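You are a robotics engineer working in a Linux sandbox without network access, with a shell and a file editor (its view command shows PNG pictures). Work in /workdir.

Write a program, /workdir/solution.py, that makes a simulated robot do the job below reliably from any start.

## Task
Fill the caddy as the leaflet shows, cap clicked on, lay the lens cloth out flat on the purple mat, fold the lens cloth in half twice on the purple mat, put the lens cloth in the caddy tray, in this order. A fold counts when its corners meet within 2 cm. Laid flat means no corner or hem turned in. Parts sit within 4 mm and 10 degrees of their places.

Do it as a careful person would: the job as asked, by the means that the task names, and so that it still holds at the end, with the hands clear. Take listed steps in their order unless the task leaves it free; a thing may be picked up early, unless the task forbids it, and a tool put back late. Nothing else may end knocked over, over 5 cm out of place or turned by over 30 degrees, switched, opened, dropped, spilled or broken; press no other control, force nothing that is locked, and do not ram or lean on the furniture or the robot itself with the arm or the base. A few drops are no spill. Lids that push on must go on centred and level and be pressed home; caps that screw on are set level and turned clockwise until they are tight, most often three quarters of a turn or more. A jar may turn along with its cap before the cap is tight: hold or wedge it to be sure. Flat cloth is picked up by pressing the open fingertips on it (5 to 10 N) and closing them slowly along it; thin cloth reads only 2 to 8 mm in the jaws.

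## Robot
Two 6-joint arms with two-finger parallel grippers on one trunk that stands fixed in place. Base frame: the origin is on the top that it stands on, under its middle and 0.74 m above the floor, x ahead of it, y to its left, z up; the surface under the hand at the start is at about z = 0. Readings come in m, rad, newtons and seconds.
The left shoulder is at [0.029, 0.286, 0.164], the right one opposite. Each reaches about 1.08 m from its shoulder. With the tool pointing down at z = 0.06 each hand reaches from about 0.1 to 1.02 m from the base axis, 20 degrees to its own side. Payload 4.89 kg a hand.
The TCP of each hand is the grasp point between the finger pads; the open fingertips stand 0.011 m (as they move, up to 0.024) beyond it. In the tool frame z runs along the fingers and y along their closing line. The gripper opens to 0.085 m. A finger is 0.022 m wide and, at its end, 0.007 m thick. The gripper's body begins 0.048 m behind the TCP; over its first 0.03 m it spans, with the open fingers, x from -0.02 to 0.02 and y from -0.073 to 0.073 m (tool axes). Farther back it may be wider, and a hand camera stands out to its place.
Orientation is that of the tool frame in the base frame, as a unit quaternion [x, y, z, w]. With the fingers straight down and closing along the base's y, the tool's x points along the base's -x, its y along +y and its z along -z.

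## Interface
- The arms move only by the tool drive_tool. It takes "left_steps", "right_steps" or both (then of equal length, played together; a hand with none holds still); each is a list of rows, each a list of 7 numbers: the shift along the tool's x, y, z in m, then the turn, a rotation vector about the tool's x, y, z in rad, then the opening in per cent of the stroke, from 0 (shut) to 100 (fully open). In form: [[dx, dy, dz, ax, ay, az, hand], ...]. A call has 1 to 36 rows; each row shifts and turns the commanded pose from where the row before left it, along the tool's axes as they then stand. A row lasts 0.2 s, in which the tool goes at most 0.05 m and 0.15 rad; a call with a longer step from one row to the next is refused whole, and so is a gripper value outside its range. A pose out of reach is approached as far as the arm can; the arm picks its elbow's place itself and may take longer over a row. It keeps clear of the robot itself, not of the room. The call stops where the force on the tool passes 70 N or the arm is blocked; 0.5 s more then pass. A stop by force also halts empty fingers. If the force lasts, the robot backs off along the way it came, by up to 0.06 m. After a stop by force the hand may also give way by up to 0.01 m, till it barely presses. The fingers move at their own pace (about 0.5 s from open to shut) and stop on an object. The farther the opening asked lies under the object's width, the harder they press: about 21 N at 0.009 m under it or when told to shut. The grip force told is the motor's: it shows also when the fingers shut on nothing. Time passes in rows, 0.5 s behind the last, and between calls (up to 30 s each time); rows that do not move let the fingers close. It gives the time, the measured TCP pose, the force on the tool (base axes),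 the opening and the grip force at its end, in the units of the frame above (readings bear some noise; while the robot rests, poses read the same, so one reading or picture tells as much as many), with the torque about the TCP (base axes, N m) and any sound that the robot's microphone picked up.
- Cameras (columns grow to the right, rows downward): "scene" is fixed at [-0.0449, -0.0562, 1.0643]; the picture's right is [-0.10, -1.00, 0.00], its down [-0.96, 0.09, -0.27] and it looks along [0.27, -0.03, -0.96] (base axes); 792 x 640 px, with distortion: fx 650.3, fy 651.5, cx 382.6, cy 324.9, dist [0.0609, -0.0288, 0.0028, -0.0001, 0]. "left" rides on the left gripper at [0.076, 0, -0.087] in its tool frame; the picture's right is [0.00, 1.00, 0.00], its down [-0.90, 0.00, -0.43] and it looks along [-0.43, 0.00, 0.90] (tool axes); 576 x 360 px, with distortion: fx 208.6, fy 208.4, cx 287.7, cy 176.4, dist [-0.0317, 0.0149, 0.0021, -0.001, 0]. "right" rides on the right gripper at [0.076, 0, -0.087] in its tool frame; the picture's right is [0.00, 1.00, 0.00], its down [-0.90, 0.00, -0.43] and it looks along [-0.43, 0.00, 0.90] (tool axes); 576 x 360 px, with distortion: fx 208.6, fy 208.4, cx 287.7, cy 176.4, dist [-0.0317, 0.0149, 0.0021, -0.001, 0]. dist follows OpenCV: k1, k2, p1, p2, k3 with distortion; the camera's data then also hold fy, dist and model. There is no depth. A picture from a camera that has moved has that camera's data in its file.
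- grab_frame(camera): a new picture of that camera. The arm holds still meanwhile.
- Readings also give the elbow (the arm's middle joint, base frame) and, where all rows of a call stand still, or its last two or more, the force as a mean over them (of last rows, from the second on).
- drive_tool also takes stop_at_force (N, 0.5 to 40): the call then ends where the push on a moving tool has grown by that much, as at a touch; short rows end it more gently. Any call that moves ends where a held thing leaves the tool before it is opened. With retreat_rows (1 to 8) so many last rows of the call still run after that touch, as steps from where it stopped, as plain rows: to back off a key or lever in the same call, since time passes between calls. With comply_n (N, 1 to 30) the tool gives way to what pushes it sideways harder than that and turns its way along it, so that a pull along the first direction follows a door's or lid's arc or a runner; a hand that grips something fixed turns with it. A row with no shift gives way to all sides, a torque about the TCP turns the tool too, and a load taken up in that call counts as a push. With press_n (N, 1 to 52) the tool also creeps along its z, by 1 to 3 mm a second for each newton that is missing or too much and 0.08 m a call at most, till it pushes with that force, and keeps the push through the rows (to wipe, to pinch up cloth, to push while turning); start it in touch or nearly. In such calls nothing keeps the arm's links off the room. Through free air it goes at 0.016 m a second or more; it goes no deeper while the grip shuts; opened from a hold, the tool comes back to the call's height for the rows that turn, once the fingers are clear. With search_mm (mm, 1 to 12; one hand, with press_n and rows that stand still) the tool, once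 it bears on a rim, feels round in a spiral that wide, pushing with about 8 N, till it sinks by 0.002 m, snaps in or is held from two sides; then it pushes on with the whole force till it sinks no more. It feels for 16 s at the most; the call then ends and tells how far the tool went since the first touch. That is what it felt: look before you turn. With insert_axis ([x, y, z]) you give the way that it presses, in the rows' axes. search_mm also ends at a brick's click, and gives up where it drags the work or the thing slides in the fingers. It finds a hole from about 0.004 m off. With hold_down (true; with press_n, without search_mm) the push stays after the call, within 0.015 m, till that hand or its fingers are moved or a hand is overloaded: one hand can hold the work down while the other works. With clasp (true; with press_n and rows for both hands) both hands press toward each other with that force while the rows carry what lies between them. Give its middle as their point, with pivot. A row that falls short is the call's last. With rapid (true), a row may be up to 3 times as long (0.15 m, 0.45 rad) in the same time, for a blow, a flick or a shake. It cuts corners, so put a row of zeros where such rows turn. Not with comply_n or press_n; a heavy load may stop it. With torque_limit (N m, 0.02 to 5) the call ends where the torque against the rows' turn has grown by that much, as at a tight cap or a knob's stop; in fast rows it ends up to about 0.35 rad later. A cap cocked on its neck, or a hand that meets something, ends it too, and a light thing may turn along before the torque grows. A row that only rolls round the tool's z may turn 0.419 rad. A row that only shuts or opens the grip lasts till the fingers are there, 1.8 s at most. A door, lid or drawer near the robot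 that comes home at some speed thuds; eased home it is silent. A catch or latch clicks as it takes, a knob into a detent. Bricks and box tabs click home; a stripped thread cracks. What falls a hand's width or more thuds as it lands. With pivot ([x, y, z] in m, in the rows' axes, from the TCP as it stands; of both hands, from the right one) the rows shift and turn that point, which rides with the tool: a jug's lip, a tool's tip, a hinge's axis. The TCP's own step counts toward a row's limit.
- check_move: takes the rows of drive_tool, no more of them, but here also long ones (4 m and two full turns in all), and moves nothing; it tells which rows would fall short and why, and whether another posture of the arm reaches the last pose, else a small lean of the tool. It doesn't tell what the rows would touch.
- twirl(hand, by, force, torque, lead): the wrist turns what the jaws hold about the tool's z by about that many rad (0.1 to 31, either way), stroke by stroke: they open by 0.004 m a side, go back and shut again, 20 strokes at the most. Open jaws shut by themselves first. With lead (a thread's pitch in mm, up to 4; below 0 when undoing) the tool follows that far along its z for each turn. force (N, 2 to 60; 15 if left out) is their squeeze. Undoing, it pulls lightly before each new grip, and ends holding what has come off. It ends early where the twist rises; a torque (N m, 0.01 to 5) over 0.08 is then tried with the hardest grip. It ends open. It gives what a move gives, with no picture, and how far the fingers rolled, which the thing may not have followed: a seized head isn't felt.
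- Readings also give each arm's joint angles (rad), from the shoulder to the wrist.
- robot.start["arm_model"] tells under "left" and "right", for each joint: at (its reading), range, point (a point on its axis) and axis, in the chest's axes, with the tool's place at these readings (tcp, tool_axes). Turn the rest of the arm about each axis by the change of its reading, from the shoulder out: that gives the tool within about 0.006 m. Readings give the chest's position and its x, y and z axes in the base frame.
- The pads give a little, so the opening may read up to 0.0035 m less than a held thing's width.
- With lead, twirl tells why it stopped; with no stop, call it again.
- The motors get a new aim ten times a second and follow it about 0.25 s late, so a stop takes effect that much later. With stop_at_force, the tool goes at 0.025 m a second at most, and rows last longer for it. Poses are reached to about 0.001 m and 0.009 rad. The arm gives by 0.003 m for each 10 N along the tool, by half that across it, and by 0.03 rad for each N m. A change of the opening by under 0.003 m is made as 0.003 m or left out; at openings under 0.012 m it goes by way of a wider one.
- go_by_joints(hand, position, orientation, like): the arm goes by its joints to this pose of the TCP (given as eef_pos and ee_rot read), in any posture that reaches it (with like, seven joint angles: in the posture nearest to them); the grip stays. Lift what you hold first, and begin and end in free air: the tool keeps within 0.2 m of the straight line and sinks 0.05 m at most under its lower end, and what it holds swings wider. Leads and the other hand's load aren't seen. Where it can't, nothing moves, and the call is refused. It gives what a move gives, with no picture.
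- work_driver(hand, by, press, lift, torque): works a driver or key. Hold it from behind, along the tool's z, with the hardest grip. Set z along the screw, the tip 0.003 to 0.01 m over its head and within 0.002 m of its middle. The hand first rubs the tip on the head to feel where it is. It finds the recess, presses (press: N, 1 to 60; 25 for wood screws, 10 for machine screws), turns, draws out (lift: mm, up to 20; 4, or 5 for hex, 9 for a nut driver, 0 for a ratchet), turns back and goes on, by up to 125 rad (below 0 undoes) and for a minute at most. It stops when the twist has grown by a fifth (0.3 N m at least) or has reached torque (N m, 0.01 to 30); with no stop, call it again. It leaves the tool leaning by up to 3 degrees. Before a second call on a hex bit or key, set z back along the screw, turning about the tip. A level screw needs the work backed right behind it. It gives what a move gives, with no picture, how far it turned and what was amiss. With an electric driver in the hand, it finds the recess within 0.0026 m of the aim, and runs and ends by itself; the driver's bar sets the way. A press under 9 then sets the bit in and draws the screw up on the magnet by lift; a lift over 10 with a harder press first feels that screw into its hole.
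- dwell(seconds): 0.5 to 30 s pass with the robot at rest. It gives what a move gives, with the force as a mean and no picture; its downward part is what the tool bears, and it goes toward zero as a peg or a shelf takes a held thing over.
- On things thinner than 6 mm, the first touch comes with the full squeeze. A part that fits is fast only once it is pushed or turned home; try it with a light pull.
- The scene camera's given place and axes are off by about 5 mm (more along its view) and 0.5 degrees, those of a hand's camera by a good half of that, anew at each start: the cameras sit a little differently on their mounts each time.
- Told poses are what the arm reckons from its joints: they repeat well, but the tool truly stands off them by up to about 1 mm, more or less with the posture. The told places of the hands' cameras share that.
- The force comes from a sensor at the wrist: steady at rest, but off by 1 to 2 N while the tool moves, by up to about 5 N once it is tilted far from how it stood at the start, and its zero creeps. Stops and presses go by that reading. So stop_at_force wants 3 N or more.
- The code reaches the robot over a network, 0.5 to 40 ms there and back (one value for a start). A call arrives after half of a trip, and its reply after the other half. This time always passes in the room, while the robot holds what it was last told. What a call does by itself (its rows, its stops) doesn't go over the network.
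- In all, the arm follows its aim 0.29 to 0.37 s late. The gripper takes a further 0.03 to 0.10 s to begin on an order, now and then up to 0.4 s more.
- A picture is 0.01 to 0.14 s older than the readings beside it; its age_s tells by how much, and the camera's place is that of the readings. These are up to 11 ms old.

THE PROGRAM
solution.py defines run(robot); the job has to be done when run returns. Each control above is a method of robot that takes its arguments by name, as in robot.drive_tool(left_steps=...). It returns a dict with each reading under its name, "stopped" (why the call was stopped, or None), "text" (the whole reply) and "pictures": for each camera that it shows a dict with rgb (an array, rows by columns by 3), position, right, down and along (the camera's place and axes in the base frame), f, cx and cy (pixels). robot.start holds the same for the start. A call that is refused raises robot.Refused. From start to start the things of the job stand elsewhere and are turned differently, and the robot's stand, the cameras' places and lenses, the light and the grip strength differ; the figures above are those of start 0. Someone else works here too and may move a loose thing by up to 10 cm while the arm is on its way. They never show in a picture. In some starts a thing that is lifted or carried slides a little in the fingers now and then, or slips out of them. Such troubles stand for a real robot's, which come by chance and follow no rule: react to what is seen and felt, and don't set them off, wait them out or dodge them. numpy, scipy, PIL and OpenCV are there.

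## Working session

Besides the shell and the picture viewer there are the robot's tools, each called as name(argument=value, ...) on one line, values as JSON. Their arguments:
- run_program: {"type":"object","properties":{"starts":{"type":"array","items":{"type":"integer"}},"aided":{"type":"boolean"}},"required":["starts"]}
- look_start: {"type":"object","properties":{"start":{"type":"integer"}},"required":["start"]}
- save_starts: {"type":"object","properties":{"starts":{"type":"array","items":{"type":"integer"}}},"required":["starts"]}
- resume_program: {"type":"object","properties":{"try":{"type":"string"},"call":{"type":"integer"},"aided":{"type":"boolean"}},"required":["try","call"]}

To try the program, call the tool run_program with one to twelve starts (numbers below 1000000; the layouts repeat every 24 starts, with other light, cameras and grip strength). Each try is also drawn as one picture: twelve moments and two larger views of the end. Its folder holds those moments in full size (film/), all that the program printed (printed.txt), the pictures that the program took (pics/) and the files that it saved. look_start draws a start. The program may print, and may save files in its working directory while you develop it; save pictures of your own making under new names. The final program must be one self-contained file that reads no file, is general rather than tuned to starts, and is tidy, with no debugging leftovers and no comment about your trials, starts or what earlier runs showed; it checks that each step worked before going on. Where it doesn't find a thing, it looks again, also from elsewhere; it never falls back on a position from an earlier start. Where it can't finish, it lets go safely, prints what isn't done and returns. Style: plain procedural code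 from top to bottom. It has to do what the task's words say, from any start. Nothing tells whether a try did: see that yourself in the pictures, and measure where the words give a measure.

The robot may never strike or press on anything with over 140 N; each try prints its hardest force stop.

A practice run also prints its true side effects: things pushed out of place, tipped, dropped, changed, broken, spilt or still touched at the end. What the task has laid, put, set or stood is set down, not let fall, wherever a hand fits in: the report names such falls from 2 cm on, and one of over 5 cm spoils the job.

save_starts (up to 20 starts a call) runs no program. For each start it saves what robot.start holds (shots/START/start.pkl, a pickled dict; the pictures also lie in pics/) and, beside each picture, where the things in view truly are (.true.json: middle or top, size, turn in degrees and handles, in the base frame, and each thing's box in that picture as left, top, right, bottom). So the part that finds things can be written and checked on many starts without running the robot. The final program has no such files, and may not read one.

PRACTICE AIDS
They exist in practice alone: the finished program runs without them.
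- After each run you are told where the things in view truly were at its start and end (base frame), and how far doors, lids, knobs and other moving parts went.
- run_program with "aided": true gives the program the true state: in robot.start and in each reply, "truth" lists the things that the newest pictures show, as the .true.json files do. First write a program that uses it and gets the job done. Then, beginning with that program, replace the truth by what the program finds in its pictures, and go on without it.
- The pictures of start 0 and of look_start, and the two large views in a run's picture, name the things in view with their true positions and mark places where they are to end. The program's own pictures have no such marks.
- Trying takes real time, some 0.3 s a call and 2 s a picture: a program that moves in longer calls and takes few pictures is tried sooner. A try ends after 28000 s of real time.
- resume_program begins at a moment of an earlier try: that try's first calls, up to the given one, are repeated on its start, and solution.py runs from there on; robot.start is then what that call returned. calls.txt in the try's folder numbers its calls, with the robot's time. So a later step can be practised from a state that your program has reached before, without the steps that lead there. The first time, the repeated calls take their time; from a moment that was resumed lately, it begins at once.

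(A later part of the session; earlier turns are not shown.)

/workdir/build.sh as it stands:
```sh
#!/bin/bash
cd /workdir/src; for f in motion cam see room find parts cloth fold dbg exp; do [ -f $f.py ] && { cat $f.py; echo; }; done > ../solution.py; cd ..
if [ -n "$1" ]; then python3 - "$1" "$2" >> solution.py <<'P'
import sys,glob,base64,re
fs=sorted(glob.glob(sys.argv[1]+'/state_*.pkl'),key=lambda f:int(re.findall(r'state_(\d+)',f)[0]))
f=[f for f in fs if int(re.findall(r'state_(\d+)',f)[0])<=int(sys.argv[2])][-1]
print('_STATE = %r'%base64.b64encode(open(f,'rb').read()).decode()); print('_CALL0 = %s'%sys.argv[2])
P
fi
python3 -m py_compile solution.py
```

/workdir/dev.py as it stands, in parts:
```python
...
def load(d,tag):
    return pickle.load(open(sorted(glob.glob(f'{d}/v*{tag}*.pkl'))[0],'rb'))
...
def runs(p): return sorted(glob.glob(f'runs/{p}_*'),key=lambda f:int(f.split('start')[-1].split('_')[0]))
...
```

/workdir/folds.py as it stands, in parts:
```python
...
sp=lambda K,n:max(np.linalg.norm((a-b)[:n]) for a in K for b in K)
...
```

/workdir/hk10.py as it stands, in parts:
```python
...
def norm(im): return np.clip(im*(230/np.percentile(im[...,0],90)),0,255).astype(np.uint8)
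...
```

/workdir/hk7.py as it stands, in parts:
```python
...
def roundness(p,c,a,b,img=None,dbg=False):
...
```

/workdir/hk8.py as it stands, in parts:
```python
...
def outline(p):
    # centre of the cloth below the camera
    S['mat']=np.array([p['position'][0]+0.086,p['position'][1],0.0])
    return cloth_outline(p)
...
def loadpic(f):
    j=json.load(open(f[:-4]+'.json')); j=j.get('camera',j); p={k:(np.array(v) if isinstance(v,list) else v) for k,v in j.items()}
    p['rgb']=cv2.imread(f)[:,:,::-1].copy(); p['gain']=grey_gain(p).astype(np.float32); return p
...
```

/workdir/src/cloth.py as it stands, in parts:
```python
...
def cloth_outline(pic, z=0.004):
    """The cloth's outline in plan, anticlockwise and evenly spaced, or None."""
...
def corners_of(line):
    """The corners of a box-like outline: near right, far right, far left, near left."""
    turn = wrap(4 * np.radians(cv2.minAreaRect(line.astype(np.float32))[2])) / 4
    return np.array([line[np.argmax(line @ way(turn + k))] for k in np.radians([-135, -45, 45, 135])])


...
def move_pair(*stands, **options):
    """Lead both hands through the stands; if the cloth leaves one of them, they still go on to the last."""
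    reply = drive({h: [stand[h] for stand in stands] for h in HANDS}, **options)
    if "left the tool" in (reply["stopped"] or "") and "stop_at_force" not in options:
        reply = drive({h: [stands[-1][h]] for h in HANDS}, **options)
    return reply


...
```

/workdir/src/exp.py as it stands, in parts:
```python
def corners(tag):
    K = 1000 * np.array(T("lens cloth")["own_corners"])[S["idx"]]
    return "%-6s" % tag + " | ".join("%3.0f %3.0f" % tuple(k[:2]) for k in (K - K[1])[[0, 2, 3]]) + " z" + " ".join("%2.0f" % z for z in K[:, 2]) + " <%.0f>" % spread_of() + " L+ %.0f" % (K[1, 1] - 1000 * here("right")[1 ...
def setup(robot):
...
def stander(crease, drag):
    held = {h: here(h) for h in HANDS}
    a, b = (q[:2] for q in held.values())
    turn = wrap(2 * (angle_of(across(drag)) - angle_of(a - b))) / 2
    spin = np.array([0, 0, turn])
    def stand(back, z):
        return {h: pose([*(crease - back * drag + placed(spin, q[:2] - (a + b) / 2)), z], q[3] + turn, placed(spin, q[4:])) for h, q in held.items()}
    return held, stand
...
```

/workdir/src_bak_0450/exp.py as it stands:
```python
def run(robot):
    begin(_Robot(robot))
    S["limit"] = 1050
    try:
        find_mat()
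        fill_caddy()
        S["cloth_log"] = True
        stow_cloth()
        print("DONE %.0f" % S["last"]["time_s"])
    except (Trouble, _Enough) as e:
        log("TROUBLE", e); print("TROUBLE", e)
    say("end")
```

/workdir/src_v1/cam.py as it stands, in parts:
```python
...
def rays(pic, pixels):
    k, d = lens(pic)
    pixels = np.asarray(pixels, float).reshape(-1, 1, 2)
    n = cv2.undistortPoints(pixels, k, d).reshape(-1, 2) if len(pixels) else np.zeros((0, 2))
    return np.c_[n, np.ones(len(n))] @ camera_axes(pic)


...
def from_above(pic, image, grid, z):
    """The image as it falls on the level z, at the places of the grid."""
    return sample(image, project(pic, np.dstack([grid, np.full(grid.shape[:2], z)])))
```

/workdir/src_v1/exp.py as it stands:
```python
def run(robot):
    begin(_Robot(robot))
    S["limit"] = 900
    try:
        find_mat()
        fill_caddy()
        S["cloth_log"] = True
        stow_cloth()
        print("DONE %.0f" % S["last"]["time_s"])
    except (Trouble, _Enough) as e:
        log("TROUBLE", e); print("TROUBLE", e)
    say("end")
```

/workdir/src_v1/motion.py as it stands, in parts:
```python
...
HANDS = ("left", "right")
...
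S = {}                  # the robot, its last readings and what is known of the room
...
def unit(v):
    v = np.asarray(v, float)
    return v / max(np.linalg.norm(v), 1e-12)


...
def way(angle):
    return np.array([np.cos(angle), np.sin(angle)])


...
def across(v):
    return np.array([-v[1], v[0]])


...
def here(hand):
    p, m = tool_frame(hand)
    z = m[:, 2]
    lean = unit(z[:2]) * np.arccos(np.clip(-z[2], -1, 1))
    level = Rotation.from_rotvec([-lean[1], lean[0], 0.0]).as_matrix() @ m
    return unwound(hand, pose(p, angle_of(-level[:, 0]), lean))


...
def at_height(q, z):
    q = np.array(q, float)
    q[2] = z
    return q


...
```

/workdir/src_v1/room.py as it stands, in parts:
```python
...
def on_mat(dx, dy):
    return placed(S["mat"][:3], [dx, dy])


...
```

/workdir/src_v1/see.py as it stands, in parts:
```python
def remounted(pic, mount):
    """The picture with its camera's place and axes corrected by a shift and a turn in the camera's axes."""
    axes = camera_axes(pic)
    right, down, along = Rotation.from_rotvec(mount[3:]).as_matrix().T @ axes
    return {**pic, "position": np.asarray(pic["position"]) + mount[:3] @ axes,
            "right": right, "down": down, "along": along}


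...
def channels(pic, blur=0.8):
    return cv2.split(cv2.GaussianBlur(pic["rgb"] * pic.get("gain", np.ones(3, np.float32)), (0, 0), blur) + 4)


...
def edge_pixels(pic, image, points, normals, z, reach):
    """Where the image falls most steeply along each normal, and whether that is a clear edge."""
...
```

```bash
cd /workdir; cat exp_base.py > src/exp.py; cat >> src/exp.py <<'E'
def run(robot):
    setup(robot)
    drag = way(S["mat"][2] - np.pi / 2)
    held, fwd = stander(on_mat(-0.02, -0.06), drag)
    held, rev = stander(on_mat(-0.02, 0.06), -drag)
    N = [[(0.255, 0.17)], [(0.23, 0.153), (0.165, 0.135)], [(0.165, 0.11)], [(0.165, 0.08)], [(0.135, 0.052), (0.085, 0.035)], [(0.04, 0.033)], [(0.0, 0.031)]]
    U = [[(0.24, 0.17)], [(0.21, 0.15), (0.14, 0.13)], [(0.09, 0.11)], [(0.02, 0.05), (0.0, 0.031)]]
    for name, st, stages in (("new", fwd, N), ("new rev", rev, N), ("usual rev", rev, U), ("new", fwd, N)):
        move_pair({h: at_height(here(h), 0.17) for h in HANDS}, st(*stages[0][0]), step=0.02, hold=2); print(name); print(corners("hang"))
        for s in stages[1:]:
            move_pair(*[st(*p) for p in s], step=0.02); print(corners("%d" % (1000 * s[-1][1])))
E
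./build.sh
cat > hk12.py <<'E'
from hk8 import *
out=pickle.load(open('/tmp/lc.pkl','rb'))
def blunt(line,corner,lo,hi):
    i = np.argmin(np.linalg.norm(line - corner, axis=1))
    hems = [line[(i + sense * np.arange(lo, hi)) % len(line)] for sense in (1, -1)]
    normals = [np.linalg.svd(hem - hem.mean(0))[2][1] for hem in hems]
    point = np.linalg.lstsq(normals, [n @ hem.mean(0) for n, hem in zip(normals, hems)], rcond=None)[0]
    return 1000*np.linalg.norm(line - point, axis=1).min()
R=[]
for o in out:
    p,t,r=pickle.load(open(o['above'],'rb')); p=remounted(p,p['mount'])
    line=outline(p); c=corners_of(line); k=np.argmin(np.linalg.norm(c-o['flat'][o['k'],:2]/1000,axis=1))
    rd=roundness(p,c[k],unit(c[(k+1)%4]-c[k]),unit(c[k-1]-c[k]))
    R.append((o['z'],o['flat'][o['k'],2],rd[0],rd[1],blunt(line,c[k],9,26),blunt(line,c[k],5,15),blunt(line,c[k],4,12),blunt(line,c[k],6,18)))
R=np.array(R); hook=R[:,0]>=10; free=R[:,0]<=6
for j in range(2,8):
    print(j,'auc %.2f'%np.mean(R[hook,j][:,None]>R[free,j][None]),'corr %.2f'%np.corrcoef(R[:,3],R[:,j])[0,1],np.round(np.sort(R[hook,j]),1),'pct',np.round(np.percentile(R[:,j],[50,70,80,85,90]),1))
E
python3 hk12.py
```

```text
2 auc 0.90 corr 0.99 [2.3 2.8 2.8 3.1 3.3 3.7 3.9 4.2 4.3 4.6 4.7 5.4 5.6 5.6 6.7] pct [2.5 2.8 3.6 3.8 4.1]
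3 auc 0.90 corr 1.00 [0.7 0.8 1.1 1.3 1.4 2.  2.1 2.4 2.7 2.8 2.9 3.2 3.6 3.8 4.7] pct [0.6 1.2 1.7 2.  2.3]
4 auc 0.78 corr 0.34 [2.  2.7 3.  3.1 3.6 3.7 4.4 4.7 4.8 4.9 5.3 5.6 5.9 6.  8. ] pct [3.  3.8 4.3 4.7 5.1]
5 auc 0.81 corr 0.72 [2.1 2.2 2.5 2.6 3.3 3.4 3.5 4.1 4.2 5.2 6.1 6.2 6.6 6.6 8.6] pct [2.7 3.2 3.6 4.  4.2]
6 auc 0.71 corr 0.66 [1.3 1.4 1.7 2.3 2.6 2.9 3.  3.7 4.5 4.9 5.1 5.7 5.7 6.1 6.7] pct [2.6 3.1 3.4 3.7 4. ]
7 auc 0.84 corr 0.71 [2.6 2.8 2.9 2.9 3.1 3.5 4.1 4.2 4.3 4.3 5.  5.9 6.  6.8 9.5] pct [2.7 3.4 3.9 4.1 4.3]
```

resume_program(try="071_start115", call=282, aided=true)

```text
start 115: the program ran to its end; ended at 568 s after 25 calls; force stops 0; side effects: polishing cloth is still touched; picture: runs/083_start115/film.png
truly, at the start (base frame, m): dust brush middle [0.118, 0.187, 0.007], turned 9.0 degrees; swab tube middle [0.32, 0.17, 0.036], turned 148.0 degrees; mist bottle middle [0.549, 0.225, 0.05], turned 96.0 degrees; mist bottle cap middle [0.267, 0.285, 0.013], turned -67.0 degrees; lens cloth middle [-0.029, 0.253, 0.019], its own corners [[0.06, 0.197, 0.001], [0.061, 0.273, 0.013], [-0.104, 0.279, -0.012], [-0.083, 0.165, 0.001]], 26% lying open; purple mat top [0.33, -0.04, 0.002], turned -90.0 degrees; caddy tray top [0.272, -0.332, 0.004], turned -90.0 degrees; leaflet middle [0.597, -0.407, 0.133], turned -89.0 degrees; thumb nut middle [0.435, 0.44, 0.009], turned -90.0 degrees; top pad middle [0.37, 0.415, 0.006], turned -90.0 degrees; thumb nut middle [0.435, 0.492, 0.009], turned -90.0 degrees; cleaning caddy middle [0.3, -0.332, 0.01], turned -90.0 degrees; thumb nut middle [0.435, 0.544, 0.009], turned -90.0 degrees; pressure plate middle [0.245, 0.43, 0.02], turned -90.0 degrees; new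 screen middle [0.37, 0.558, 0.01], turned -90.0 degrees; leaflet middle [0.586, 0.63, 0.133], turned -90.0 degrees
truly, at the end (base frame, m): dust brush middle [0.394, -0.333, 0.022], turned -90.0 degrees; swab tube middle [0.393, -0.407, 0.04], turned 88.0 degrees; mist bottle middle [0.394, -0.256, 0.054], turned 51.0 degrees; mist bottle cap middle [0.394, -0.256, 0.094], turned -126.0 degrees; lens cloth middle [0.307, -0.043, 0.009], its own corners [[0.38, 0.018, 0.011], [0.37, 0.024, 0.004], [0.37, 0.022, 0.003], [0.369, 0.013, 0.016]], 25% lying open; purple mat top [0.33, -0.04, 0.002], turned -90.0 degrees; caddy tray top [0.272, -0.332, 0.004], turned -90.0 degrees; cleaning caddy middle [0.3, -0.332, 0.01], turned -90.0 degrees; leaflet middle [0.597, -0.407, 0.133], turned -89.0 degrees
held   -3 -11 | -12 -242 | -23 -244 z12  8  6  6 <245> L+ 118 w 1.9 1.9
new
hang   -3   5 |  -7 -17 |  -5 -16 z35 21 19 36 <22> L+ 13
135    -4  -7 |  -8  -9 |  -7 -56 z13  8  3  3 <56> L+ 56
110    -4  -9 |  -9  -7 |  -8 -58 z 9  9  3 13 <59> L+ 54
80     -4  -9 |  -9  -7 |  -8 -57 z12  9  3  7 <58> L+ 54
35     -4 -10 |  -9   0 |  -7 -45 z13  9  3  3 <46> L+ 123
33     -5 -11 |  -7   0 | -10  -7 z16 10  3  3 <12> L+ 123
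31     -5 -12 |  -6   1 | -10  -4 z16 10  4  3 <13> L+ 123
new rev
hang   -2  -3 |  -5 -13 |  -4 -18 z34 21 18 33 <18> L+ 16
135    -4  49 |   0 -11 |   1  -4 z 3  3  5  9 <60> L+ -48
110    -5  49 |  -1  -9 |   0  -2 z 3  3  7  9 <58> L+ -47
80     -3  48 |  -1  -9 |   0  -1 z 3  3  7  8 <57> L+ -48
35      2  47 |  -4  -4 |  -2   4 z 3  3  8  8 <51> L+ -121
33      1  46 |  -5  -3 |  -3   6 z 3  3  8  8 <49> L+ -123
31      1  46 |  -5  -1 |  -3   7 z 3  3  9  8 <47> L+ -124
usual rev
hang  -17   6 |  -5 -18 |  -3 -15 z33 19 18 35 <27> L+ 6
130   -11  41 |  -6  -9 |  -3   4 z 3  3  4 10 <50> L+ -59
110    -4  38 |  -6  -7 |  -3   5 z 3  3  6  9 <45> L+ -80
31      1  19 |  -6  -3 |  -4   9 z 3  3 10 11 <23> L+ -122
new
hang  -11  16 |  -5 -17 |  -3 -14 z34 20 19 36 <34> L+ 2
135   -17  -8 |  -7  -9 |  -1 -65 z 8  9  3  4 <65> L+ 59
110   -21   3 |  -8  -5 |  -1 -61 z 9 10  3  5 <67> L+ 56
80    -17  -1 |  -8  -6 |  -1 -61 z 7  8  3  3 <62> L+ 56
35    -11  -3 | -11   0 |  -5 -44 z12  8  3  5 <44> L+ 119
33    -11  -4 | -11   5 |  -9  -3 z15 10  3  3 <12> L+ 119
31    -11  -5 | -10   6 | -10   4 z16 11  4  3 <12> L+ 119
```

resume_program(try="071_start123", call=301, aided=true)

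```text
start 123: the program ran to its end; ended at 612 s after 25 calls; force stops 0; side effects: polishing cloth is still touched; picture: runs/084_start123/film.png
truly, at the start (base frame, m): dust brush middle [0.438, 0.175, 0.007], turned -121.0 degrees; swab tube middle [0.224, 0.145, 0.036], turned 155.0 degrees; mist bottle middle [0.3, 0.14, 0.05], turned 97.0 degrees; mist bottle cap middle [0.162, 0.276, 0.013], turned -120.0 degrees; lens cloth middle [0.086, 0.16, 0.017], its own corners [[0.177, 0.115, 0.001], [0.164, 0.2, 0.015], [0.027, 0.153, 0.001], [0.049, 0.06, 0.001]], 26% lying open; purple mat top [0.38, -0.09, 0.002], turned -90.0 degrees; caddy tray top [0.322, -0.382, 0.004], turned -90.0 degrees; leaflet middle [0.645, -0.45, 0.133], turned -90.0 degrees; cleaning caddy middle [0.35, -0.382, 0.01], turned -90.0 degrees; thumb nut middle [0.485, 0.39, 0.009], turned -90.0 degrees; top pad middle [0.42, 0.365, 0.006], turned -90.0 degrees; thumb nut middle [0.485, 0.442, 0.009], turned -90.0 degrees
truly, at the end (base frame, m): dust brush middle [0.446, -0.386, 0.022], turned -91.0 degrees; swab tube middle [0.446, -0.459, 0.04], turned 124.0 degrees; mist bottle middle [0.448, -0.31, 0.054], turned 40.0 degrees; mist bottle cap middle [0.448, -0.31, 0.094], turned 154.0 degrees; lens cloth middle [0.353, -0.092, 0.009], its own corners [[0.432, -0.042, 0.003], [0.391, -0.041, 0.005], [0.414, -0.032, 0.014], [0.42, -0.029, 0.016]], 24% lying open; purple mat top [0.38, -0.09, 0.002], turned -90.0 degrees; caddy tray top [0.325, -0.383, 0.004], turned -91.0 degrees; cleaning caddy middle [0.353, -0.383, 0.01], turned -91.0 degrees; leaflet middle [0.645, -0.45, 0.133], turned -90.0 degrees
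held   -8   2 |   0 -243 | -12 -238 z13 12  3  5 <245> L+ 119 w 2.0 2.4
new
hang   -8   1 |   0 -37 | -25 -24 z22 22 20 24 <39> L+ 17
135    -8   2 |  -1 -10 | -30 -24 z10 10  3 14 <38> L+ 60
110    -8   3 |  -1  -8 | -27 -26 z11 10  3  9 <37> L+ 57
80     -8   3 |  -2  -7 | -28 -26 z12 11  3  8 <38> L+ 56
35     -7   1 |   5  -3 | -22 -18 z16 15  3  9 <31> L+ 124
33     -8   2 |   8   2 | -20 -12 z18 17  3  5 <31> L+ 120
31     -7   1 |   9   2 | -19 -12 z18 17  3  5 <31> L+ 121
new rev
hang   -5   1 |   7 -16 | -30 -17 z21 22 16 33 <37> L+ 16
135    -5  14 |   7 -12 | -27  -8 z 3  3  5  9 <34> L+ -49
110    -4  17 |   7 -10 | -28  -5 z 3  3  9  7 <35> L+ -50
80     -4  17 |   6  -9 | -29  -5 z 3  3 12  8 <35> L+ -51
35     -2  11 |   7  -2 | -30   3 z 3  3 10  8 <37> L+ -124
33     -1   2 |   6   0 | -29   5 z 3  4 13 10 <35> L+ -124
31     -2   1 |   6   0 | -30   6 z 3  4 13 10 <36> L+ -126
usual rev
hang   -8   1 |   4 -20 | -31 -15 z15 17 16 33 <35> L+ 6
130     0  20 |   6  -9 | -29   0 z 3  3  6 11 <36> L+ -59
110     1  13 |   6  -8 | -29   2 z 3  3  7 10 <36> L+ -83
31     -2   2 |   7  -1 | -29  11 z 3  4 13 10 <38> L+ -126
new
hang   -8   1 |   2 -21 | -33 -12 z16 18 17 31 <36> L+ 0
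135    -5   5 |   2 -10 | -33 -30 z 6  6  3 13 <45> L+ 57
110    -5   5 |   2  -9 | -34 -35 z 9  8  3  6 <49> L+ 55
80     -4   6 |   2  -9 | -34 -36 z 9  8  3  5 <52> L+ 54
35     -6   2 |   5 -11 | -37 -16 z13 12  3  4 <42> L+ 112
33     -7  -2 |  11 -13 | -30 -12 z14 15  3  4 <41> L+ 119
31     -6  -3 |  12 -13 | -29 -12 z14 16  3  5 <41> L+ 121
```

```bash
cd /workdir; cat > hk13.py <<'E'
from hk8 import *
rows=pickle.load(open('/tmp/uc.pkl','rb'))
def ld(f):
    p,t,r=pickle.load(open(f,'rb')); return remounted(p,p['mount'])
def hts(A,B):
    line=outline(A); slanted,c,h=cloth_outline(B),corners_of(line),[]
    for k in (1,2):
        tip = slanted[np.argmax(slanted @ (c[k] - c[k - 2]))]
        slants = [(c[k] - p["position"][:2]) / p["position"][2] for p in (A,B)]
        change = slants[1] - slants[0]
        h.append(0.004 + (tip - c[k]) @ change / (change @ change))
    return c,1000*np.array(h),[roundness(A,c[k],unit(c[(k+1)%4]-c[k]),unit(c[k-1]-c[k])) for k in range(4)]
R=[]
for o in rows:
    c,h,rd=hts(ld(o['above']),ld(o['far'])); F=o['flat']; I=[np.argmin(np.linalg.norm(F[:,:2]-1000*c[k],axis=1)) for k in (2,3,0,1)]
    q=o['q'][I]; g=o['hang'][I]
    R.append((h[0],'%-12s h %5.1f z %2d rd L- %4.1f %4.1f U- %4.1f %4.1f | hang %3d %3d %3d | q U+ %3d %3d L- %3d %3d U- %3d %3d <%2.0f>'%(o['id'],h[0],F[I[3],2],*rd[0][:2],*rd[1][:2],*(g[3]-g[2]),*(q[0]-q[1])[:2],*(q[2]-q[1])[:2],*(q[3]-q[1])[:2],sp(q,2))))
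for _,l in sorted(R): print(l)
for d in runs('071'):
    P=[loadpic(f) for f in sorted(glob.glob(d+'/pics/*_right.png'),key=lambda f:int(os.path.basename(f).split('_')[0]))]
    i=[i for i,p in enumerate(P) if i and abs(P[i-1]['position'][2]-0.447)<0.005 and 0.19<p['position'][2]<0.215 and p['along'][0]>0.8][-1]
    c,h,rd=hts(P[i-1],P[i]); print(d,np.round(h,1),np.round([r[0] for r in rd],1))
E
python3 hk13.py
```

```text
069_113#167  h -10.2 z  3 rd L-  3.6  1.7 U-  4.0  1.2 | hang  -3  -1  10 | q U+  -6  -3 L-   1  -1 U-   2 -13 <13>
039_69#505   h  -4.2 z  5 rd L-  4.0  2.1 U-  1.6 -1.4 | hang   6 -11   4 | q U+ -16  -6 L- -17  -4 U-  -9 -16 <18>
039_88#217   h  -3.4 z  3 rd L-  3.9  2.1 U-  4.5  1.7 | hang  -1   7   5 | q U+  -9  -3 L-  -6  -1 U-  -9 -38 <39>
039_72#195   h  -2.7 z  3 rd L-  2.8  0.8 U-  1.2 -1.4 | hang   6   2  13 | q U+ -13  -2 L-  -4   1 U-  -2  -9 <13>
066_99#182   h  -2.7 z  3 rd L-  1.9  0.3 U-  2.4 -0.0 | hang -20 -10   7 | q U+ -10  -2 L-   4  -2 U-  -5 -12 <14>
069_106#173  h  -2.5 z  3 rd L-  1.2 -0.6 U-  2.7  0.0 | hang  -7  -1   9 | q U+  -5  -8 L-   3  -1 U-   1  -8 <11>
066_90#304   h  -1.4 z  3 rd L-  4.7  2.8 U-  3.3  0.7 | hang  -6  11  24 | q U+   5   9 L-  -3   0 U- -11 -39 <51>
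039_61#187   h  -1.3 z  3 rd L-  1.4 -0.5 U-  2.2 -0.6 | hang   1   2  16 | q U+  -9   4 L-   1  -3 U-   7 -24 <32>
039_70#168   h  -1.1 z  3 rd L-  2.8  1.0 U-  2.0 -0.7 | hang  -1   0   8 | q U+ -12  -3 L-   4  -3 U-   5 -10 <18>
039_69#161   h  -0.9 z  3 rd L-  1.9  0.1 U-  2.9  0.1 | hang  -6  -3   4 | q U+ -19  -9 L- -12   0 U- -14  -5 <21>
039_68#221   h  -0.8 z  5 rd L-  2.1  0.4 U-  1.3 -1.2 | hang   1  -7  12 | q U+  -8  -9 L-  -6  -2 U-   1 -16 <16>
039_71#426   h  -0.7 z  3 rd L-  2.8  0.7 U-  3.1  0.3 | hang -11   0  13 | q U+   0  -5 L-   5  -2 U-   1 -11 <11>
051_85#193   h  -0.5 z  3 rd L-  1.6 -0.6 U-  4.7  1.5 | hang  -8  -1   8 | q U+  -4   2 L-   0   0 U- -10 -37 <39>
066_98#369   h  -0.4 z  3 rd L-  3.8  2.0 U-  2.6 -0.0 | hang  -4 -12  21 | q U+   2  -4 L-  83  -9 U-  75 -47 <89>
051_87#456   h  -0.4 z  3 rd L-  1.3 -0.4 U-  2.4  0.1 | hang  -4  -5   7 | q U+ -14  -9 L-   2  -5 U-  -1 -14 <17>
066_96#199   h  -0.3 z  3 rd L-  2.6  1.2 U-  1.4 -0.6 | hang -18   2   5 | q U+ -18  -9 L-  -5  -4 U- -20  -9 <22>
051_80#167   h  -0.1 z  3 rd L-  3.3  1.4 U-  3.3  0.6 | hang  -1   4   8 | q U+   1  -4 L-  -5  -4 U-   0  -8 < 8>
051_81#260   h   0.0 z  3 rd L-  3.5  1.8 U-  2.1 -0.4 | hang   3  -1  16 | q U+   3  -6 L-   1   8 U-   3  -5 <14>
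039_70#330   h   0.0 z  3 rd L-  1.4 -0.5 U-  2.0 -0.3 | hang  -7 -39  16 | q U+  -5   2 L-   1  -1 U- -13 -43 <46>
039_56#198   h   0.0 z  3 rd L-  4.6  2.7 U-  4.4  1.4 | hang   3   0   2 | q U+ -11  -5 L-  -9  -5 U-  -9 -14 <17>
039_79#237   h   0.2 z  5 rd L-  1.5 -0.4 U-  2.1 -0.6 | hang -11   4   9 | q U+  -3   1 L-  12  -1 U-   2 -10 <15>
069_114#187  h   0.4 z  3 rd L-  1.7 -0.3 U-  2.9  0.2 | hang  -9   0  10 | q U+  -2  -7 L-  11   2 U-   4 -10 <16>
066_96#340   h   0.7 z  3 rd L-  2.1  0.4 U-  2.9  0.7 | hang -29 -18   6 | q U+ -11  -6 L-  -1  -2 U- -36 -17 <40>
051_75#404   h   1.1 z  3 rd L-  2.7  0.7 U-  2.7 -0.1 | hang   1  -8  12 | q U+  -8  -4 L-  -4  -3 U-  -5  -9 <10>
066_92#185   h   1.2 z  3 rd L-  2.6  0.8 U-  2.2 -0.5 | hang  -7 -15   6 | q U+  -5 -12 L-  -5  -3 U-  -6 -33 <34>
066_95#179   h   1.2 z  5 rd L-  2.3  0.5 U-  1.9 -0.6 | hang  -7   0   9 | q U+ -12  -1 L-  -8   1 U-  -8  -9 <12>
069_111#227  h   1.2 z  3 rd L-  0.7 -1.1 U-  2.0 -0.7 | hang   3  -2  12 | q U+   2 -13 L-   6  -1 U-  11 -12 <16>
066_101#402  h   1.3 z  3 rd L-  2.7  0.8 U-  3.6  0.9 | hang -11  -1  17 | q U+ -23  -3 L-   7  -5 U-   2 -33 <39>
069_112#176  h   1.7 z  4 rd L-  1.2 -0.7 U-  1.8 -0.8 | hang -10 -13   4 | q U+  -3  -5 L-   0  -1 U-  -9  -7 <11>
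066_93#440   h   1.8 z  3 rd L-  4.6  2.5 U-  2.6 -0.2 | hang   1 -15  10 | q U+ -13  -5 L-  -6  -8 U-  -8 -18 <20>
069_103#213  h   2.0 z  4 rd L-  3.4  1.8 U-  2.4  0.1 | hang   0 -20  16 | q U+   5 -11 L-   3   0 U-   3 -16 <16>
051_77#258   h   2.0 z  4 rd L-  0.6 -1.2 U-  2.9  0.6 | hang -11 -19   4 | q U+  -3  -7 L-   2  -7 U-  -6 -13 <14>
069_106#332  h   2.1 z  4 rd L-  2.9  1.0 U-  5.6  2.8 | hang -11   0   0 | q U+ -27   1 L-  -7  -3 U- -13  -3 <27>
039_76#152   h   2.4 z  4 rd L-  4.1  2.0 U-  3.0 -0.1 | hang  -7 -14  15 | q U+  -3   2 L- -14  -4 U- -16 -14 <21>
069_110#391  h   2.5 z  3 rd L-  1.6 -0.0 U-  5.2  2.5 | hang   3 -13  19 | q U+  11  -3 L-  18   6 U-  19  -8 <21>
069_104#162  h   2.5 z  6 rd L-  3.1  1.1 U-  2.8  0.3 | hang   5  -2   6 | q U+ -24  -2 L- -27   4 U- -21   1 <27>
039_74#481   h   2.6 z  3 rd L-  2.7  1.2 U-  3.0  0.7 | hang   4 -26   9 | q U+  -8  -7 L- -10  -2 U-  -3 -13 <13>
066_93#264   h   2.7 z  5 rd L-  3.4  1.4 U-  2.0 -0.8 | hang  -1  -9  -2 | q U+ -14  -6 L- -21  -9 U- -16  -7 <23>
069_108#197  h   2.9 z  3 rd L-  2.3  0.5 U-  2.7  0.3 | hang  -3  -2   3 | q U+  -5  -1 L-  -5   0 U-  -4  -1 < 5>
051_75#217   h   3.4 z  7 rd L-  2.2  0.3 U-  1.0 -2.0 | hang   2 -12   6 | q U+  -8  -2 L- -12   2 U- -10  -9 <13>
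051_84#177   h   3.8 z  5 rd L-  2.7  0.7 U-  2.5 -0.3 | hang  -7  -4   4 | q U+  -7  -2 L-  -4  -1 U- -10  -7 <12>
039_71#191   h   3.9 z 10 rd L-  2.8  0.6 U- -0.0 -2.9 | hang  -2  -6   9 | q U+ -24   4 L-  -8   0 U- -11  -3 <24>
069_109#219  h   4.7 z  7 rd L-  3.7  1.6 U-  2.7  0.2 | hang  -9  -6   2 | q U+  -5  -8 L-  -4  -1 U-  -2 -12 <12>
051_89#205   h   4.7 z  3 rd L-  2.6  1.2 U-  5.6  3.1 | hang  -6  10   5 | q U+  -8   1 L-   3  -1 U-  -1 -14 <17>
051_86#212   h   4.7 z  5 rd L- -0.1 -1.8 U-  2.1 -0.4 | hang   1 -21  11 | q U+   3  -5 L-   8  -4 U-   3 -18 <18>
066_94#406   h   5.5 z  7 rd L-  4.3  2.9 U-  1.4 -1.0 | hang   4  -6   4 | q U+ -22  -3 L- -17   0 U-  -6  -6 <22>
039_74#325   h   5.8 z  6 rd L-  2.7  1.0 U-  0.9 -1.5 | hang 125 107  52 | q U+  25 -25 L- -66 -57 U-  76 -56 <142>
066_100#350  h   6.7 z  3 rd L-  2.0  0.6 U-  4.7  2.1 | hang  -6   5   4 | q U+ -15  -3 L-  -2  -1 U-  -6  -9 <15>
039_57#176   h   7.0 z  7 rd L-  3.8  1.8 U-  2.9  0.2 | hang -15   3   7 | q U+  -6   0 L-   5  -3 U-  -3  -6 <11>
069_114#324  h   7.2 z  9 rd L-  4.7  2.5 U-  0.3 -2.5 | hang  -2 -17   3 | q U+  -1 -14 L-  -2  -2 U-   1 -10 <14>
066_100#186  h   7.6 z  8 rd L-  5.6  3.8 U-  1.4 -1.1 | hang  12 -12  10 | q U+   7 -21 L- -10  -1 U-   0 -17 <26>
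069_110#212  h   8.0 z  9 rd L-  2.3  0.7 U-  0.6 -2.1 | hang  73  69  21 | q U+ 100 -67 L-   4 -16 U- 110 -58 <124>
051_78#194   h   8.4 z  8 rd L-  0.0 -1.6 U-  1.7 -0.5 | hang  -5 -12  14 | q U+   3  -1 L-   8  -1 U-   5 -11 <12>
069_105#396  h   8.4 z  9 rd L-  1.7 -0.0 U-  1.5 -0.9 | hang -18  -9  -1 | q U+ -33   6 L- -77  17 U- -89  19 <91>
069_105#188  h   8.5 z  3 rd L-  1.6 -0.1 U-  3.5  0.9 | hang 108  69  24 | q U+ 184 -31 L-  62  -8 U- 180 -35 <187>
069_107#218  h   8.7 z  6 rd L-  1.5 -0.4 U-  3.0  0.1 | hang  -4  -1   2 | q U+ -15  -4 L-  -5  -4 U-  -6  -7 <16>
051_82#262   h   9.0 z 10 rd L-  3.9  2.3 U-  3.4  1.0 | hang  -2 -16   7 | q U+   3  -8 L-  -6  -1 U-  -7  -5 <11>
066_91#182   h  10.1 z 11 rd L-  1.0 -0.7 U-  3.0  0.6 | hang -13 -25  14 | q U+ -10  -2 L-  -1  -2 U- -18 -16 <24>
051_82#428   h  10.2 z 10 rd L-  2.5  0.9 U-  3.5  1.1 | hang  -8  -9   7 | q U+ -13  -1 L-  -6   3 U-  -9  -2 <13>
069_104#316  h  10.2 z 11 rd L-  1.1 -0.5 U-  2.4 -0.1 | hang -14  -7   7 | q U+  -7  -1 L-   5   1 U-  -6  -6 <13>
039_69#316   h  10.7 z 13 rd L-  3.7  1.7 U-  5.3  2.3 | hang -23 -11   5 | q U+ -25   8 L-  49 -28 U-   6 -57 <82>
066_102#200  h  10.8 z 12 rd L-  2.0  0.3 U-  1.7 -0.9 | hang -13   1   6 | q U+  -7 -10 L-   0  -2 U-  -8 -11 <14>
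066_101#262  h  10.9 z 10 rd L-  1.5 -0.1 U-  1.6 -0.6 | hang  97  60  29 | q U+  71 -27 L- -22 -13 U-  80 -23 <102>
runs/071_start115 [-0.9  6.8] [2.9 0.3 7.  2.7]
runs/071_start116 [-2.1 -4.8] [1.9 2.1 1.2 3. ]
runs/071_start117 [ 2.8 11.2] [3.9 1.7 2.4 1.2]
runs/071_start118 [6.5 2.4] [3.3 1.5 1.9 1.2]
runs/071_start119 [1.8 7.1] [2.9 2.5 4.4 4.6]
runs/071_start120 [-0.9  9.2] [2.5 2.  1.5 2.2]
runs/071_start122 [4.1 9.4] [1.5 1.1 0.2 1.9]
runs/071_start123 [ 8.1 -0.7] [2.7 4.6 3.3 2.3]
runs/071_start124 [-0.6 -0.9] [6.3 2.6 2.5 1.1]
runs/071_start125 [3.1 2.5] [2.5 1.1 2.  3.9]
```

```bash
cd /workdir; cat exp_base.py > src/exp.py; cat >> src/exp.py <<'E'
def run(robot):
    setup(robot)
    drag = way(S["mat"][2] - np.pi / 2)
    held, fwd = stander(on_mat(-0.02, -0.06), drag)
    held, rev = stander(on_mat(-0.02, 0.06), -drag)
    N = [[(0.255, 0.17)], [(0.235, 0.153), (0.155, 0.125)], [(0.155, 0.075)], [(0.13, 0.052), (0.085, 0.035)], [(0.04, 0.033)], [(0.0, 0.031)]]
    for name, st, stages in (("new", fwd, N), ("new rev", rev, N), ("new", fwd, N)):
        move_pair({h: at_height(here(h), 0.17) for h in HANDS}, st(*stages[0][0]), step=0.02, hold=2); print(name); print(corners("hang"))
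        for s in stages[1:]:
            move_pair(*[st(*p) for p in s], step=0.02); print(corners("%d" % (1000 * s[-1][1])))
E
./build.sh
cat > hk14.py <<'E'
from hk8 import *
def rounding(pic, c, k):
    r, g, b = channels(pic, 0.3)
    hems, run = [unit(c[j] - c[k]) for j in (k - 1, k - 3)], np.arange(0.011, 0.03, 0.002)
    def edge(points, outward):
        normals = np.tile(outward, (len(points), 1))
        pixels, _ = edge_pixels(pic, r + g - 2 * b, points, normals, 0.004, 0.01)
        ray = rays(pic, pixels)
        return (pic["position"][:2] + ray[:, :2] * (0.004 - pic["position"][2]) / ray[:, 2:] - points) @ outward
    meeting = sum(np.polyfit(run, edge(c[k] + run[:, None] * hem, -other), 1)[1] for hem, other in (hems, hems[::-1]))
    return meeting / np.sqrt(2) - edge(c[k][None], -unit(sum(hems)))[0]
def rounding2(pic, c, k):
    r, g, b = channels(pic, 0.3)
    first, second = (unit(c[j] - c[k]) for j in (k - 1, k - 3))
    run = np.arange(-0.012, 0.03, 0.0005)
    tint = from_above(pic, r + g - 2 * b, c[k] + run[:, None, None] * first + run[:, None] * second, 0.004)
    cloth, far = tint > (tint[0, 0] + tint[-1, -1]) / 2, run > 0.011
    meeting = sum(np.polyfit(run[far], run[half[far].argmax(1)], 1)[1] for half in (cloth, cloth.T))
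    return (2 * run[np.diag(cloth).argmax()] - meeting) / np.sqrt(2)
def blunt(line,corner,lo,hi):
    i = np.argmin(np.linalg.norm(line - corner, axis=1))
    hems = [line[(i + sense * np.arange(lo, hi)) % len(line)] for sense in (1, -1)]
    normals = [np.linalg.svd(hem - hem.mean(0))[2][1] for hem in hems]
    point = np.linalg.lstsq(normals, [n @ hem.mean(0) for n, hem in zip(normals, hems)], rcond=None)[0]
    return 1000*np.linalg.norm(line - point, axis=1).min()
rows=pickle.load(open('/tmp/uc.pkl','rb'))
def ld(f):
    p,t,r=pickle.load(open(f,'rb')); return remounted(p,p['mount'])
A=[(o['id'],ld(o['above']),sp(o['q'],2)) for o in rows]
for d in runs('071'):
    P=[loadpic(f) for f in sorted(glob.glob(d+'/pics/*_right.png'),key=lambda f:int(os.path.basename(f).split('_')[0]))]
    i=[i for i,p in enumerate(P) if i and abs(P[i-1]['position'][2]-0.447)<0.005 and 0.19<p['position'][2]<0.215 and p['along'][0]>0.8][-1]
    A.append((d[-3:],P[i-1],0))
R=[]
for n,p,s in A:
    line=outline(p); c=corners_of(line); k=1
    R.append((roundness(p,c[k],unit(c[(k+1)%4]-c[k]),unit(c[k-1]-c[k]))[0],1000*rounding(p,c,k),1000*rounding2(p,c,k),blunt(line,c[k],6,18),blunt(line,c[k],9,26),s,n))
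for r in sorted(R,reverse=True)[:32]: print('%4.1f | %4.1f %4.1f %4.1f %4.1f <%3.0f> %s'%r)
X=np.array([r[:5] for r in sorted(R,reverse=True)[32:]]); print(np.round(np.sort(X,0)[-4:],1))
E
python3 hk14.py
```

```text
 5.6 |  5.3  5.8  5.3  3.3 < 17> 051_89#205
 5.6 |  4.7  4.9  4.4  4.2 < 27> 069_106#332
 5.3 |  5.4  5.6  3.4  3.1 < 82> 039_69#316
 5.2 |  5.6  5.6  5.7  2.9 < 21> 069_110#391
 4.7 |  4.3  5.3  4.7  2.7 < 15> 066_100#350
 4.7 |  4.8  4.6  5.0  2.4 < 39> 051_85#193
 4.6 |  8.7 10.5  7.9  6.8 <  0> 123
 4.5 |  4.8  4.9  4.6  1.8 < 39> 039_88#217
 4.4 |  5.5  5.1  4.5  3.1 < 17> 039_56#198
 4.0 |  4.5  4.6  1.8  1.6 < 13> 069_113#167
 3.6 |  3.6  3.5  4.2  1.7 < 39> 066_101#402
 3.5 |  5.0  8.1  4.9 10.4 <187> 069_105#188
 3.5 |  3.2  2.6  0.1  0.5 < 13> 051_82#428
 3.4 |  3.1  3.0  4.4  2.2 < 11> 051_82#262
 3.3 |  4.7  5.1  4.8  4.3 <  8> 051_80#167
 3.3 |  4.0  3.5  3.9  3.8 < 51> 066_90#304
 3.1 |  4.7  4.8  3.9  5.1 < 11> 039_71#426
 3.0 |  4.1  3.3  5.1  1.1 < 24> 066_91#182
 3.0 |  2.8  3.6  6.2  5.9 < 16> 069_107#218
 3.0 |  4.5  5.2  5.5  7.8 < 13> 039_74#481
 3.0 |  2.9  2.1  1.8  1.8 < 21> 039_76#152
 2.9 |  4.7  4.2  6.3  6.8 < 16> 069_114#187
 2.9 |  3.9  4.1  3.4  7.0 < 21> 039_69#161
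 2.9 |  2.3  2.7  1.8  3.0 < 11> 039_57#176
 2.9 |  3.8  3.0  2.8  3.4 < 14> 051_77#258
 2.9 |  4.3  4.7  4.1  4.7 < 40> 066_96#340
 2.8 |  3.7  2.6  5.6  5.1 < 27> 069_104#162
 2.7 |  3.5  2.5  1.7  6.5 <  5> 069_108#197
 2.7 |  4.4  5.0  3.0  3.8 < 11> 069_106#173
 2.7 |  2.3  2.9  4.5  3.5 < 12> 069_109#219
 2.7 |  3.5  4.4  4.2  6.0 < 10> 051_75#404
 2.6 |  2.8  3.4  3.8  5.9 < 89> 066_98#369
[[2.5 3.9 4.2 4.2 6.8]
 [2.5 4.1 4.7 4.4 7. ]
 [2.6 4.2 5.1 5.5 7.2]
 [2.6 4.8 5.4 6.4 7.2]]
```

resume_program(try="071_start115", call=282, aided=true)

```text
start 115: the program ran to its end; ended at 556 s after 18 calls; force stops 0; side effects: polishing cloth is still touched; picture: runs/085_start115/film.png
truly, at the start (base frame, m): dust brush middle [0.118, 0.187, 0.007], turned 9.0 degrees; swab tube middle [0.32, 0.17, 0.036], turned 148.0 degrees; mist bottle middle [0.549, 0.225, 0.05], turned 96.0 degrees; mist bottle cap middle [0.267, 0.285, 0.013], turned -67.0 degrees; lens cloth middle [-0.029, 0.253, 0.019], its own corners [[0.06, 0.197, 0.001], [0.061, 0.273, 0.013], [-0.104, 0.279, -0.012], [-0.083, 0.165, 0.001]], 26% lying open; purple mat top [0.33, -0.04, 0.002], turned -90.0 degrees; caddy tray top [0.272, -0.332, 0.004], turned -90.0 degrees; leaflet middle [0.597, -0.407, 0.133], turned -89.0 degrees; thumb nut middle [0.435, 0.44, 0.009], turned -90.0 degrees; top pad middle [0.37, 0.415, 0.006], turned -90.0 degrees; thumb nut middle [0.435, 0.492, 0.009], turned -90.0 degrees; cleaning caddy middle [0.3, -0.332, 0.01], turned -90.0 degrees; thumb nut middle [0.435, 0.544, 0.009], turned -90.0 degrees; pressure plate middle [0.245, 0.43, 0.02], turned -90.0 degrees; new screen middle [0.37, 0.558, 0.01], turned -90.0 degrees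; leaflet middle [0.586, 0.63, 0.133], turned -90.0 degrees
truly, at the end (base frame, m): dust brush middle [0.394, -0.333, 0.022], turned -90.0 degrees; swab tube middle [0.393, -0.407, 0.04], turned 88.0 degrees; mist bottle middle [0.394, -0.256, 0.054], turned 51.0 degrees; mist bottle cap middle [0.394, -0.256, 0.094], turned -126.0 degrees; lens cloth middle [0.308, -0.043, 0.01], its own corners [[0.379, 0.016, 0.026], [0.373, 0.021, 0.012], [0.377, -0.008, 0.015], [0.371, 0.01, 0.034]], 25% lying open; purple mat top [0.33, -0.04, 0.002], turned -90.0 degrees; caddy tray top [0.272, -0.332, 0.004], turned -90.0 degrees; cleaning caddy middle [0.3, -0.332, 0.01], turned -90.0 degrees; leaflet middle [0.597, -0.407, 0.133], turned -89.0 degrees
held   -3 -11 | -12 -242 | -23 -244 z12  8  6  6 <245> L+ 118 w 1.9 1.9
new
hang   -3   5 |  -7 -17 |  -5 -16 z35 21 19 36 <22> L+ 13
125    -4  -8 | -10  -9 |  -9 -47 z10  8  3  9 <48> L+ 67
75     -5  -6 | -11  -7 |  -9 -47 z14  8  3  8 <48> L+ 66
35     -6  -8 | -10  -1 | -12 -38 z22  7  3 13 <40> L+ 120
33     -6  -9 | -10   1 | -12 -34 z16  7  3  4 <36> L+ 123
31     -5  -9 | -10   1 | -12 -30 z16  8  3  4 <32> L+ 123
new rev
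hang   -1  -3 |  -6 -13 |  -5 -18 z36 20 18 39 <19> L+ 14
125    -4  45 |  -5 -16 |  -2   0 z 3  3  6 12 <61> L+ -59
75     -1  40 |  -5 -16 |  -3   1 z 3  3  7  8 <56> L+ -56
35      5  34 |  -2  -4 |   0  12 z 3  3  8  9 <39> L+ -121
33      1  17 |  -2  -2 |   1  15 z 3  3  9 11 <19> L+ -125
31      1  17 |  -1   0 |   1  17 z 3  3  9 11 <17> L+ -125
new
hang   -8  22 |  -3 -17 |   3 -16 z32 18 17 42 <40> L+ 10
125    -5  -6 |  -9  -8 |   2 -50 z10  7  3  8 <50> L+ 72
75     -6  -2 | -10  -6 |   2 -48 z11  6  3  5 <48> L+ 68
35     -7  -2 | -10  -1 |  -4 -33 z20 10  3 11 <33> L+ 119
33     -8  -7 |  -9   2 |  -4 -27 z34 24  9 15 <29> L+ 118
31     -8  -6 |  -6   5 |  -2 -24 z34 26 12 15 <29> L+ 117
```

```bash
cd /workdir; cat > hk15.py <<'E'
from hk8 import *
rows=pickle.load(open('/tmp/uc.pkl','rb'))
def ld(f):
    p,t,r=pickle.load(open(f,'rb')); return remounted(p,p['mount'])
def prof(A,B):
    line=outline(A); slanted,c=cloth_outline(B),corners_of(line); k=1
    tip = slanted[np.argmax(slanted @ (c[k] - c[k - 2]))]
    sl=lambda x:[(x - p["position"][:2]) / p["position"][2] for p in (A,B)]
    s=sl(c[k]); ch=s[1]-s[0]; h=0.004+(tip-c[k])@ch/(ch@ch)
    out=[]
    for other,rs in ((2,(0.008,0.024,0.04,0.08,0.12,0.16)),(0,(0.008,0.024,0.04))):
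        u=unit(c[other]-c[1]); n=across(u)
        for r in rs:
            x=line[np.argmin(np.linalg.norm(line-(c[1]+r*u),axis=1))]; s=sl(x); ch=s[1]-s[0]
            zs=np.arange(-0.012,0.02,0.0002); d=[abs(cv2.pointPolygonTest(slanted.astype(np.float32),tuple(map(float,x+z*ch)),True)) for z in zs]
            out.append(0.004+zs[np.argmin(d)])
    return 1000*h,1000*np.array(out)
R=[]
bad=['039_70#330','066_96#340','051_85#193','066_101#402','066_92#185','039_61#187','039_88#217','066_90#304']
for o in rows:
    A=ld(o['above']); h,p=prof(A,ld(o['far'])); c=corners_of(outline(A)); F=o['flat']; z=F[np.argmin(np.linalg.norm(F[:,:2]-1000*c[1],axis=1)),2]
    R.append((z,o['id'] in bad,h,p,o['id']))
for d in runs('071'):
    P=[loadpic(f) for f in sorted(glob.glob(d+'/pics/*_right.png'),key=lambda f:int(os.path.basename(f).split('_')[0]))]
    i=[i for i,p in enumerate(P) if i and abs(P[i-1]['position'][2]-0.447)<0.005 and 0.19<p['position'][2]<0.215 and p['along'][0]>0.8][-1]
    R.append((0,d[-3:] in ('115','122','123'),*prof(P[i-1],P[i]),d[-3:]))
for z,b,h,p,n in sorted(R,key=lambda r:r[:3]):
    if b or z==0: print(z,'BAD' if b else '   ','%5.1f'%h,np.round(p,1),n)
Z=np.array([r[0] for r in R]); B=np.array([r[1] for r in R]); H=np.array([r[2] for r in R]); P=np.array([r[3] for r in R])
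for n,f in dict(h=H,h_base=H-np.median(P[:,3:6],1),h_min=H-P[:,2:6].min(1),h_24=H-P[:,1],h_40=H-P[:,2],p8_24=P[:,0]-P[:,1],p8_base=P[:,0]-np.median(P[:,3:6],1),p8=P[:,0],both=H-(P[:,1]+P[:,7])/2,two=(P[:,0]+P[:,6]-P[:,1]-P[:,7])/2).items():
    print('%8s auc z %.2f auc bad %.2f'%(n,np.mean(f[Z>=4][:,None]>f[Z==3]),np.mean(f[~B][:,None]>f[B])),'share of good below each bad',np.round(np.sort([np.mean(f[~B]<=x) for x in f[B]]),2),np.round(np.sort(f[B])[-4:],1))
E
python3 hk15.py; grep -A3 -h HEIGHTS runs/069_*/log.txt | grep -A2 "HEIGHTS.*1[1-9]\." | cut -c1-170 | head -20
```

```text
0      -2.1 [-7.8  0.8 -3.  -0.8 -1.2 -0.8 -2.8 -3.4 -1. ] 116
0      -0.9 [-5.8  2.4  0.8  0.  -0.4  0.  -1.2  1.6  5.4] 120
0      -0.6 [-0.8 -0.8 -0.8  2.4 -0.8  1.6 -1.4 -7.8 -2.4] 124
0       1.8 [-3.6  7.   4.   4.   2.4  2.   6.4 14.6  2.4] 119
0       2.8 [-2.8  1.6  0.6  2.8  2.2  1.4  1.6  1.6  4.6] 117
0       3.1 [-2.8 -3.   2.4  2.6  5.2  1.4 -4.2 11.6  5.6] 125
0       6.5 [ 5.2  5.6  4.2  4.   4.   5.4  0.2 -0.4 -0.6] 118
0 BAD  -0.9 [ 1.2 -0.4  2.8  2.8  6.2  2.8 -0.4  2.6  3.2] 115
0 BAD   4.1 [ 6.8  6.2  8.   7.2  2.6 10.8  2.8  7.6 -1. ] 122
0 BAD   8.1 [ 5.   4.   2.8  3.   2.8  2.8 13.4  9.6  2.8] 123
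3 BAD  -3.4 [-0.8  0.4  3.4  3.8  0.4  4.  -8.  -6.  -1.2] 039_88#217
3 BAD  -1.4 [-4.6  0.4 -2.  -2.  -0.8 -1.   0.  -0.4 -0.8] 066_90#304
3 BAD  -1.3 [2.8 7.8 1.2 0.  2.4 0.  1.6 7.4 4. ] 039_61#187
3 BAD  -0.5 [-1.4 -1.8 -4.   2.8  2.4 -0.6 -6.  -2.8 -1.6] 051_85#193
3 BAD   0.0 [-1.2  5.   4.   4.   1.4  2.2 -0.4  3.2 -0.2] 039_70#330
3 BAD   0.7 [-2.   7.6 -1.2  1.2 -2.2  2.6  1.2 -2.   2.8] 066_96#340
3 BAD   1.2 [ 0.2 -0.8  6.   3.   2.6  2.6  1.4 -0.2 -1.6] 066_92#185
3 BAD   1.3 [ 2.8  4.   5.4  2.8  0.8  0.4  1.  -4.4  0. ] 066_101#402
       h auc z 0.86 auc bad 0.70 share of good below each bad [0.03 0.1  0.1  0.13 0.19 0.27 0.32 0.34 0.37 0.65 0.82] [1.2 1.3 4.1 8.1]
  h_base auc z 0.83 auc bad 0.72 share of good below each bad [0.02 0.06 0.1  0.13 0.23 0.27 0.29 0.39 0.39 0.47 0.77] [-0.5 -0.4  0.5  5.3]
   h_min auc z 0.79 auc bad 0.75 share of good below each bad [0.02 0.02 0.05 0.05 0.05 0.24 0.27 0.37 0.5  0.55 0.68] [1.5 2.9 3.5 5.3]
    h_24 auc z 0.79 auc bad 0.60 share of good below each bad [0.02 0.1  0.23 0.29 0.4  0.42 0.45 0.53 0.63 0.66 0.73] [-0.5  1.3  2.   4.1]
    h_40 auc z 0.77 auc bad 0.71 share of good below each bad [0.03 0.05 0.05 0.06 0.06 0.06 0.11 0.48 0.66 0.77 0.81] [0.6 1.9 3.5 5.3]
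   p8_24 auc z 0.69 auc bad 0.47 share of good below each bad [0.19 0.32 0.37 0.37 0.52 0.55 0.68 0.68 0.71 0.71 0.74] [0.6 1.  1.  1.6]
 p8_base auc z 0.67 auc bad 0.48 share of good below each bad [0.32 0.39 0.39 0.4  0.4  0.45 0.47 0.56 0.76 0.76 0.82] [-0.4  2.   2.2  2.8]
      p8 auc z 0.70 auc bad 0.44 share of good below each bad [0.15 0.39 0.44 0.44 0.5  0.53 0.58 0.71 0.71 0.82 0.95] [2.8 2.8 5.  6.8]
    both auc z 0.79 auc bad 0.60 share of good below each bad [0.03 0.13 0.29 0.31 0.31 0.34 0.5  0.61 0.61 0.65 0.65] [1.3 1.5 1.7 1.8]
     two auc z 0.66 auc bad 0.43 share of good below each bad [0.19 0.23 0.44 0.48 0.53 0.6  0.61 0.68 0.79 0.84 0.85] [-0.7  1.3  2.1  2.4]
HEIGHTS [17.9 13.1]
plan 1.3 1
[pinch] #202 t=378/1164 l 498 -181 44 h-1.6 w2.3 | r 294 -183 46 h-1.6 w0.8  C 511 -189 11, 266 -191 7, 254 78 3, 527 77 13 open 0.96 top 30
```

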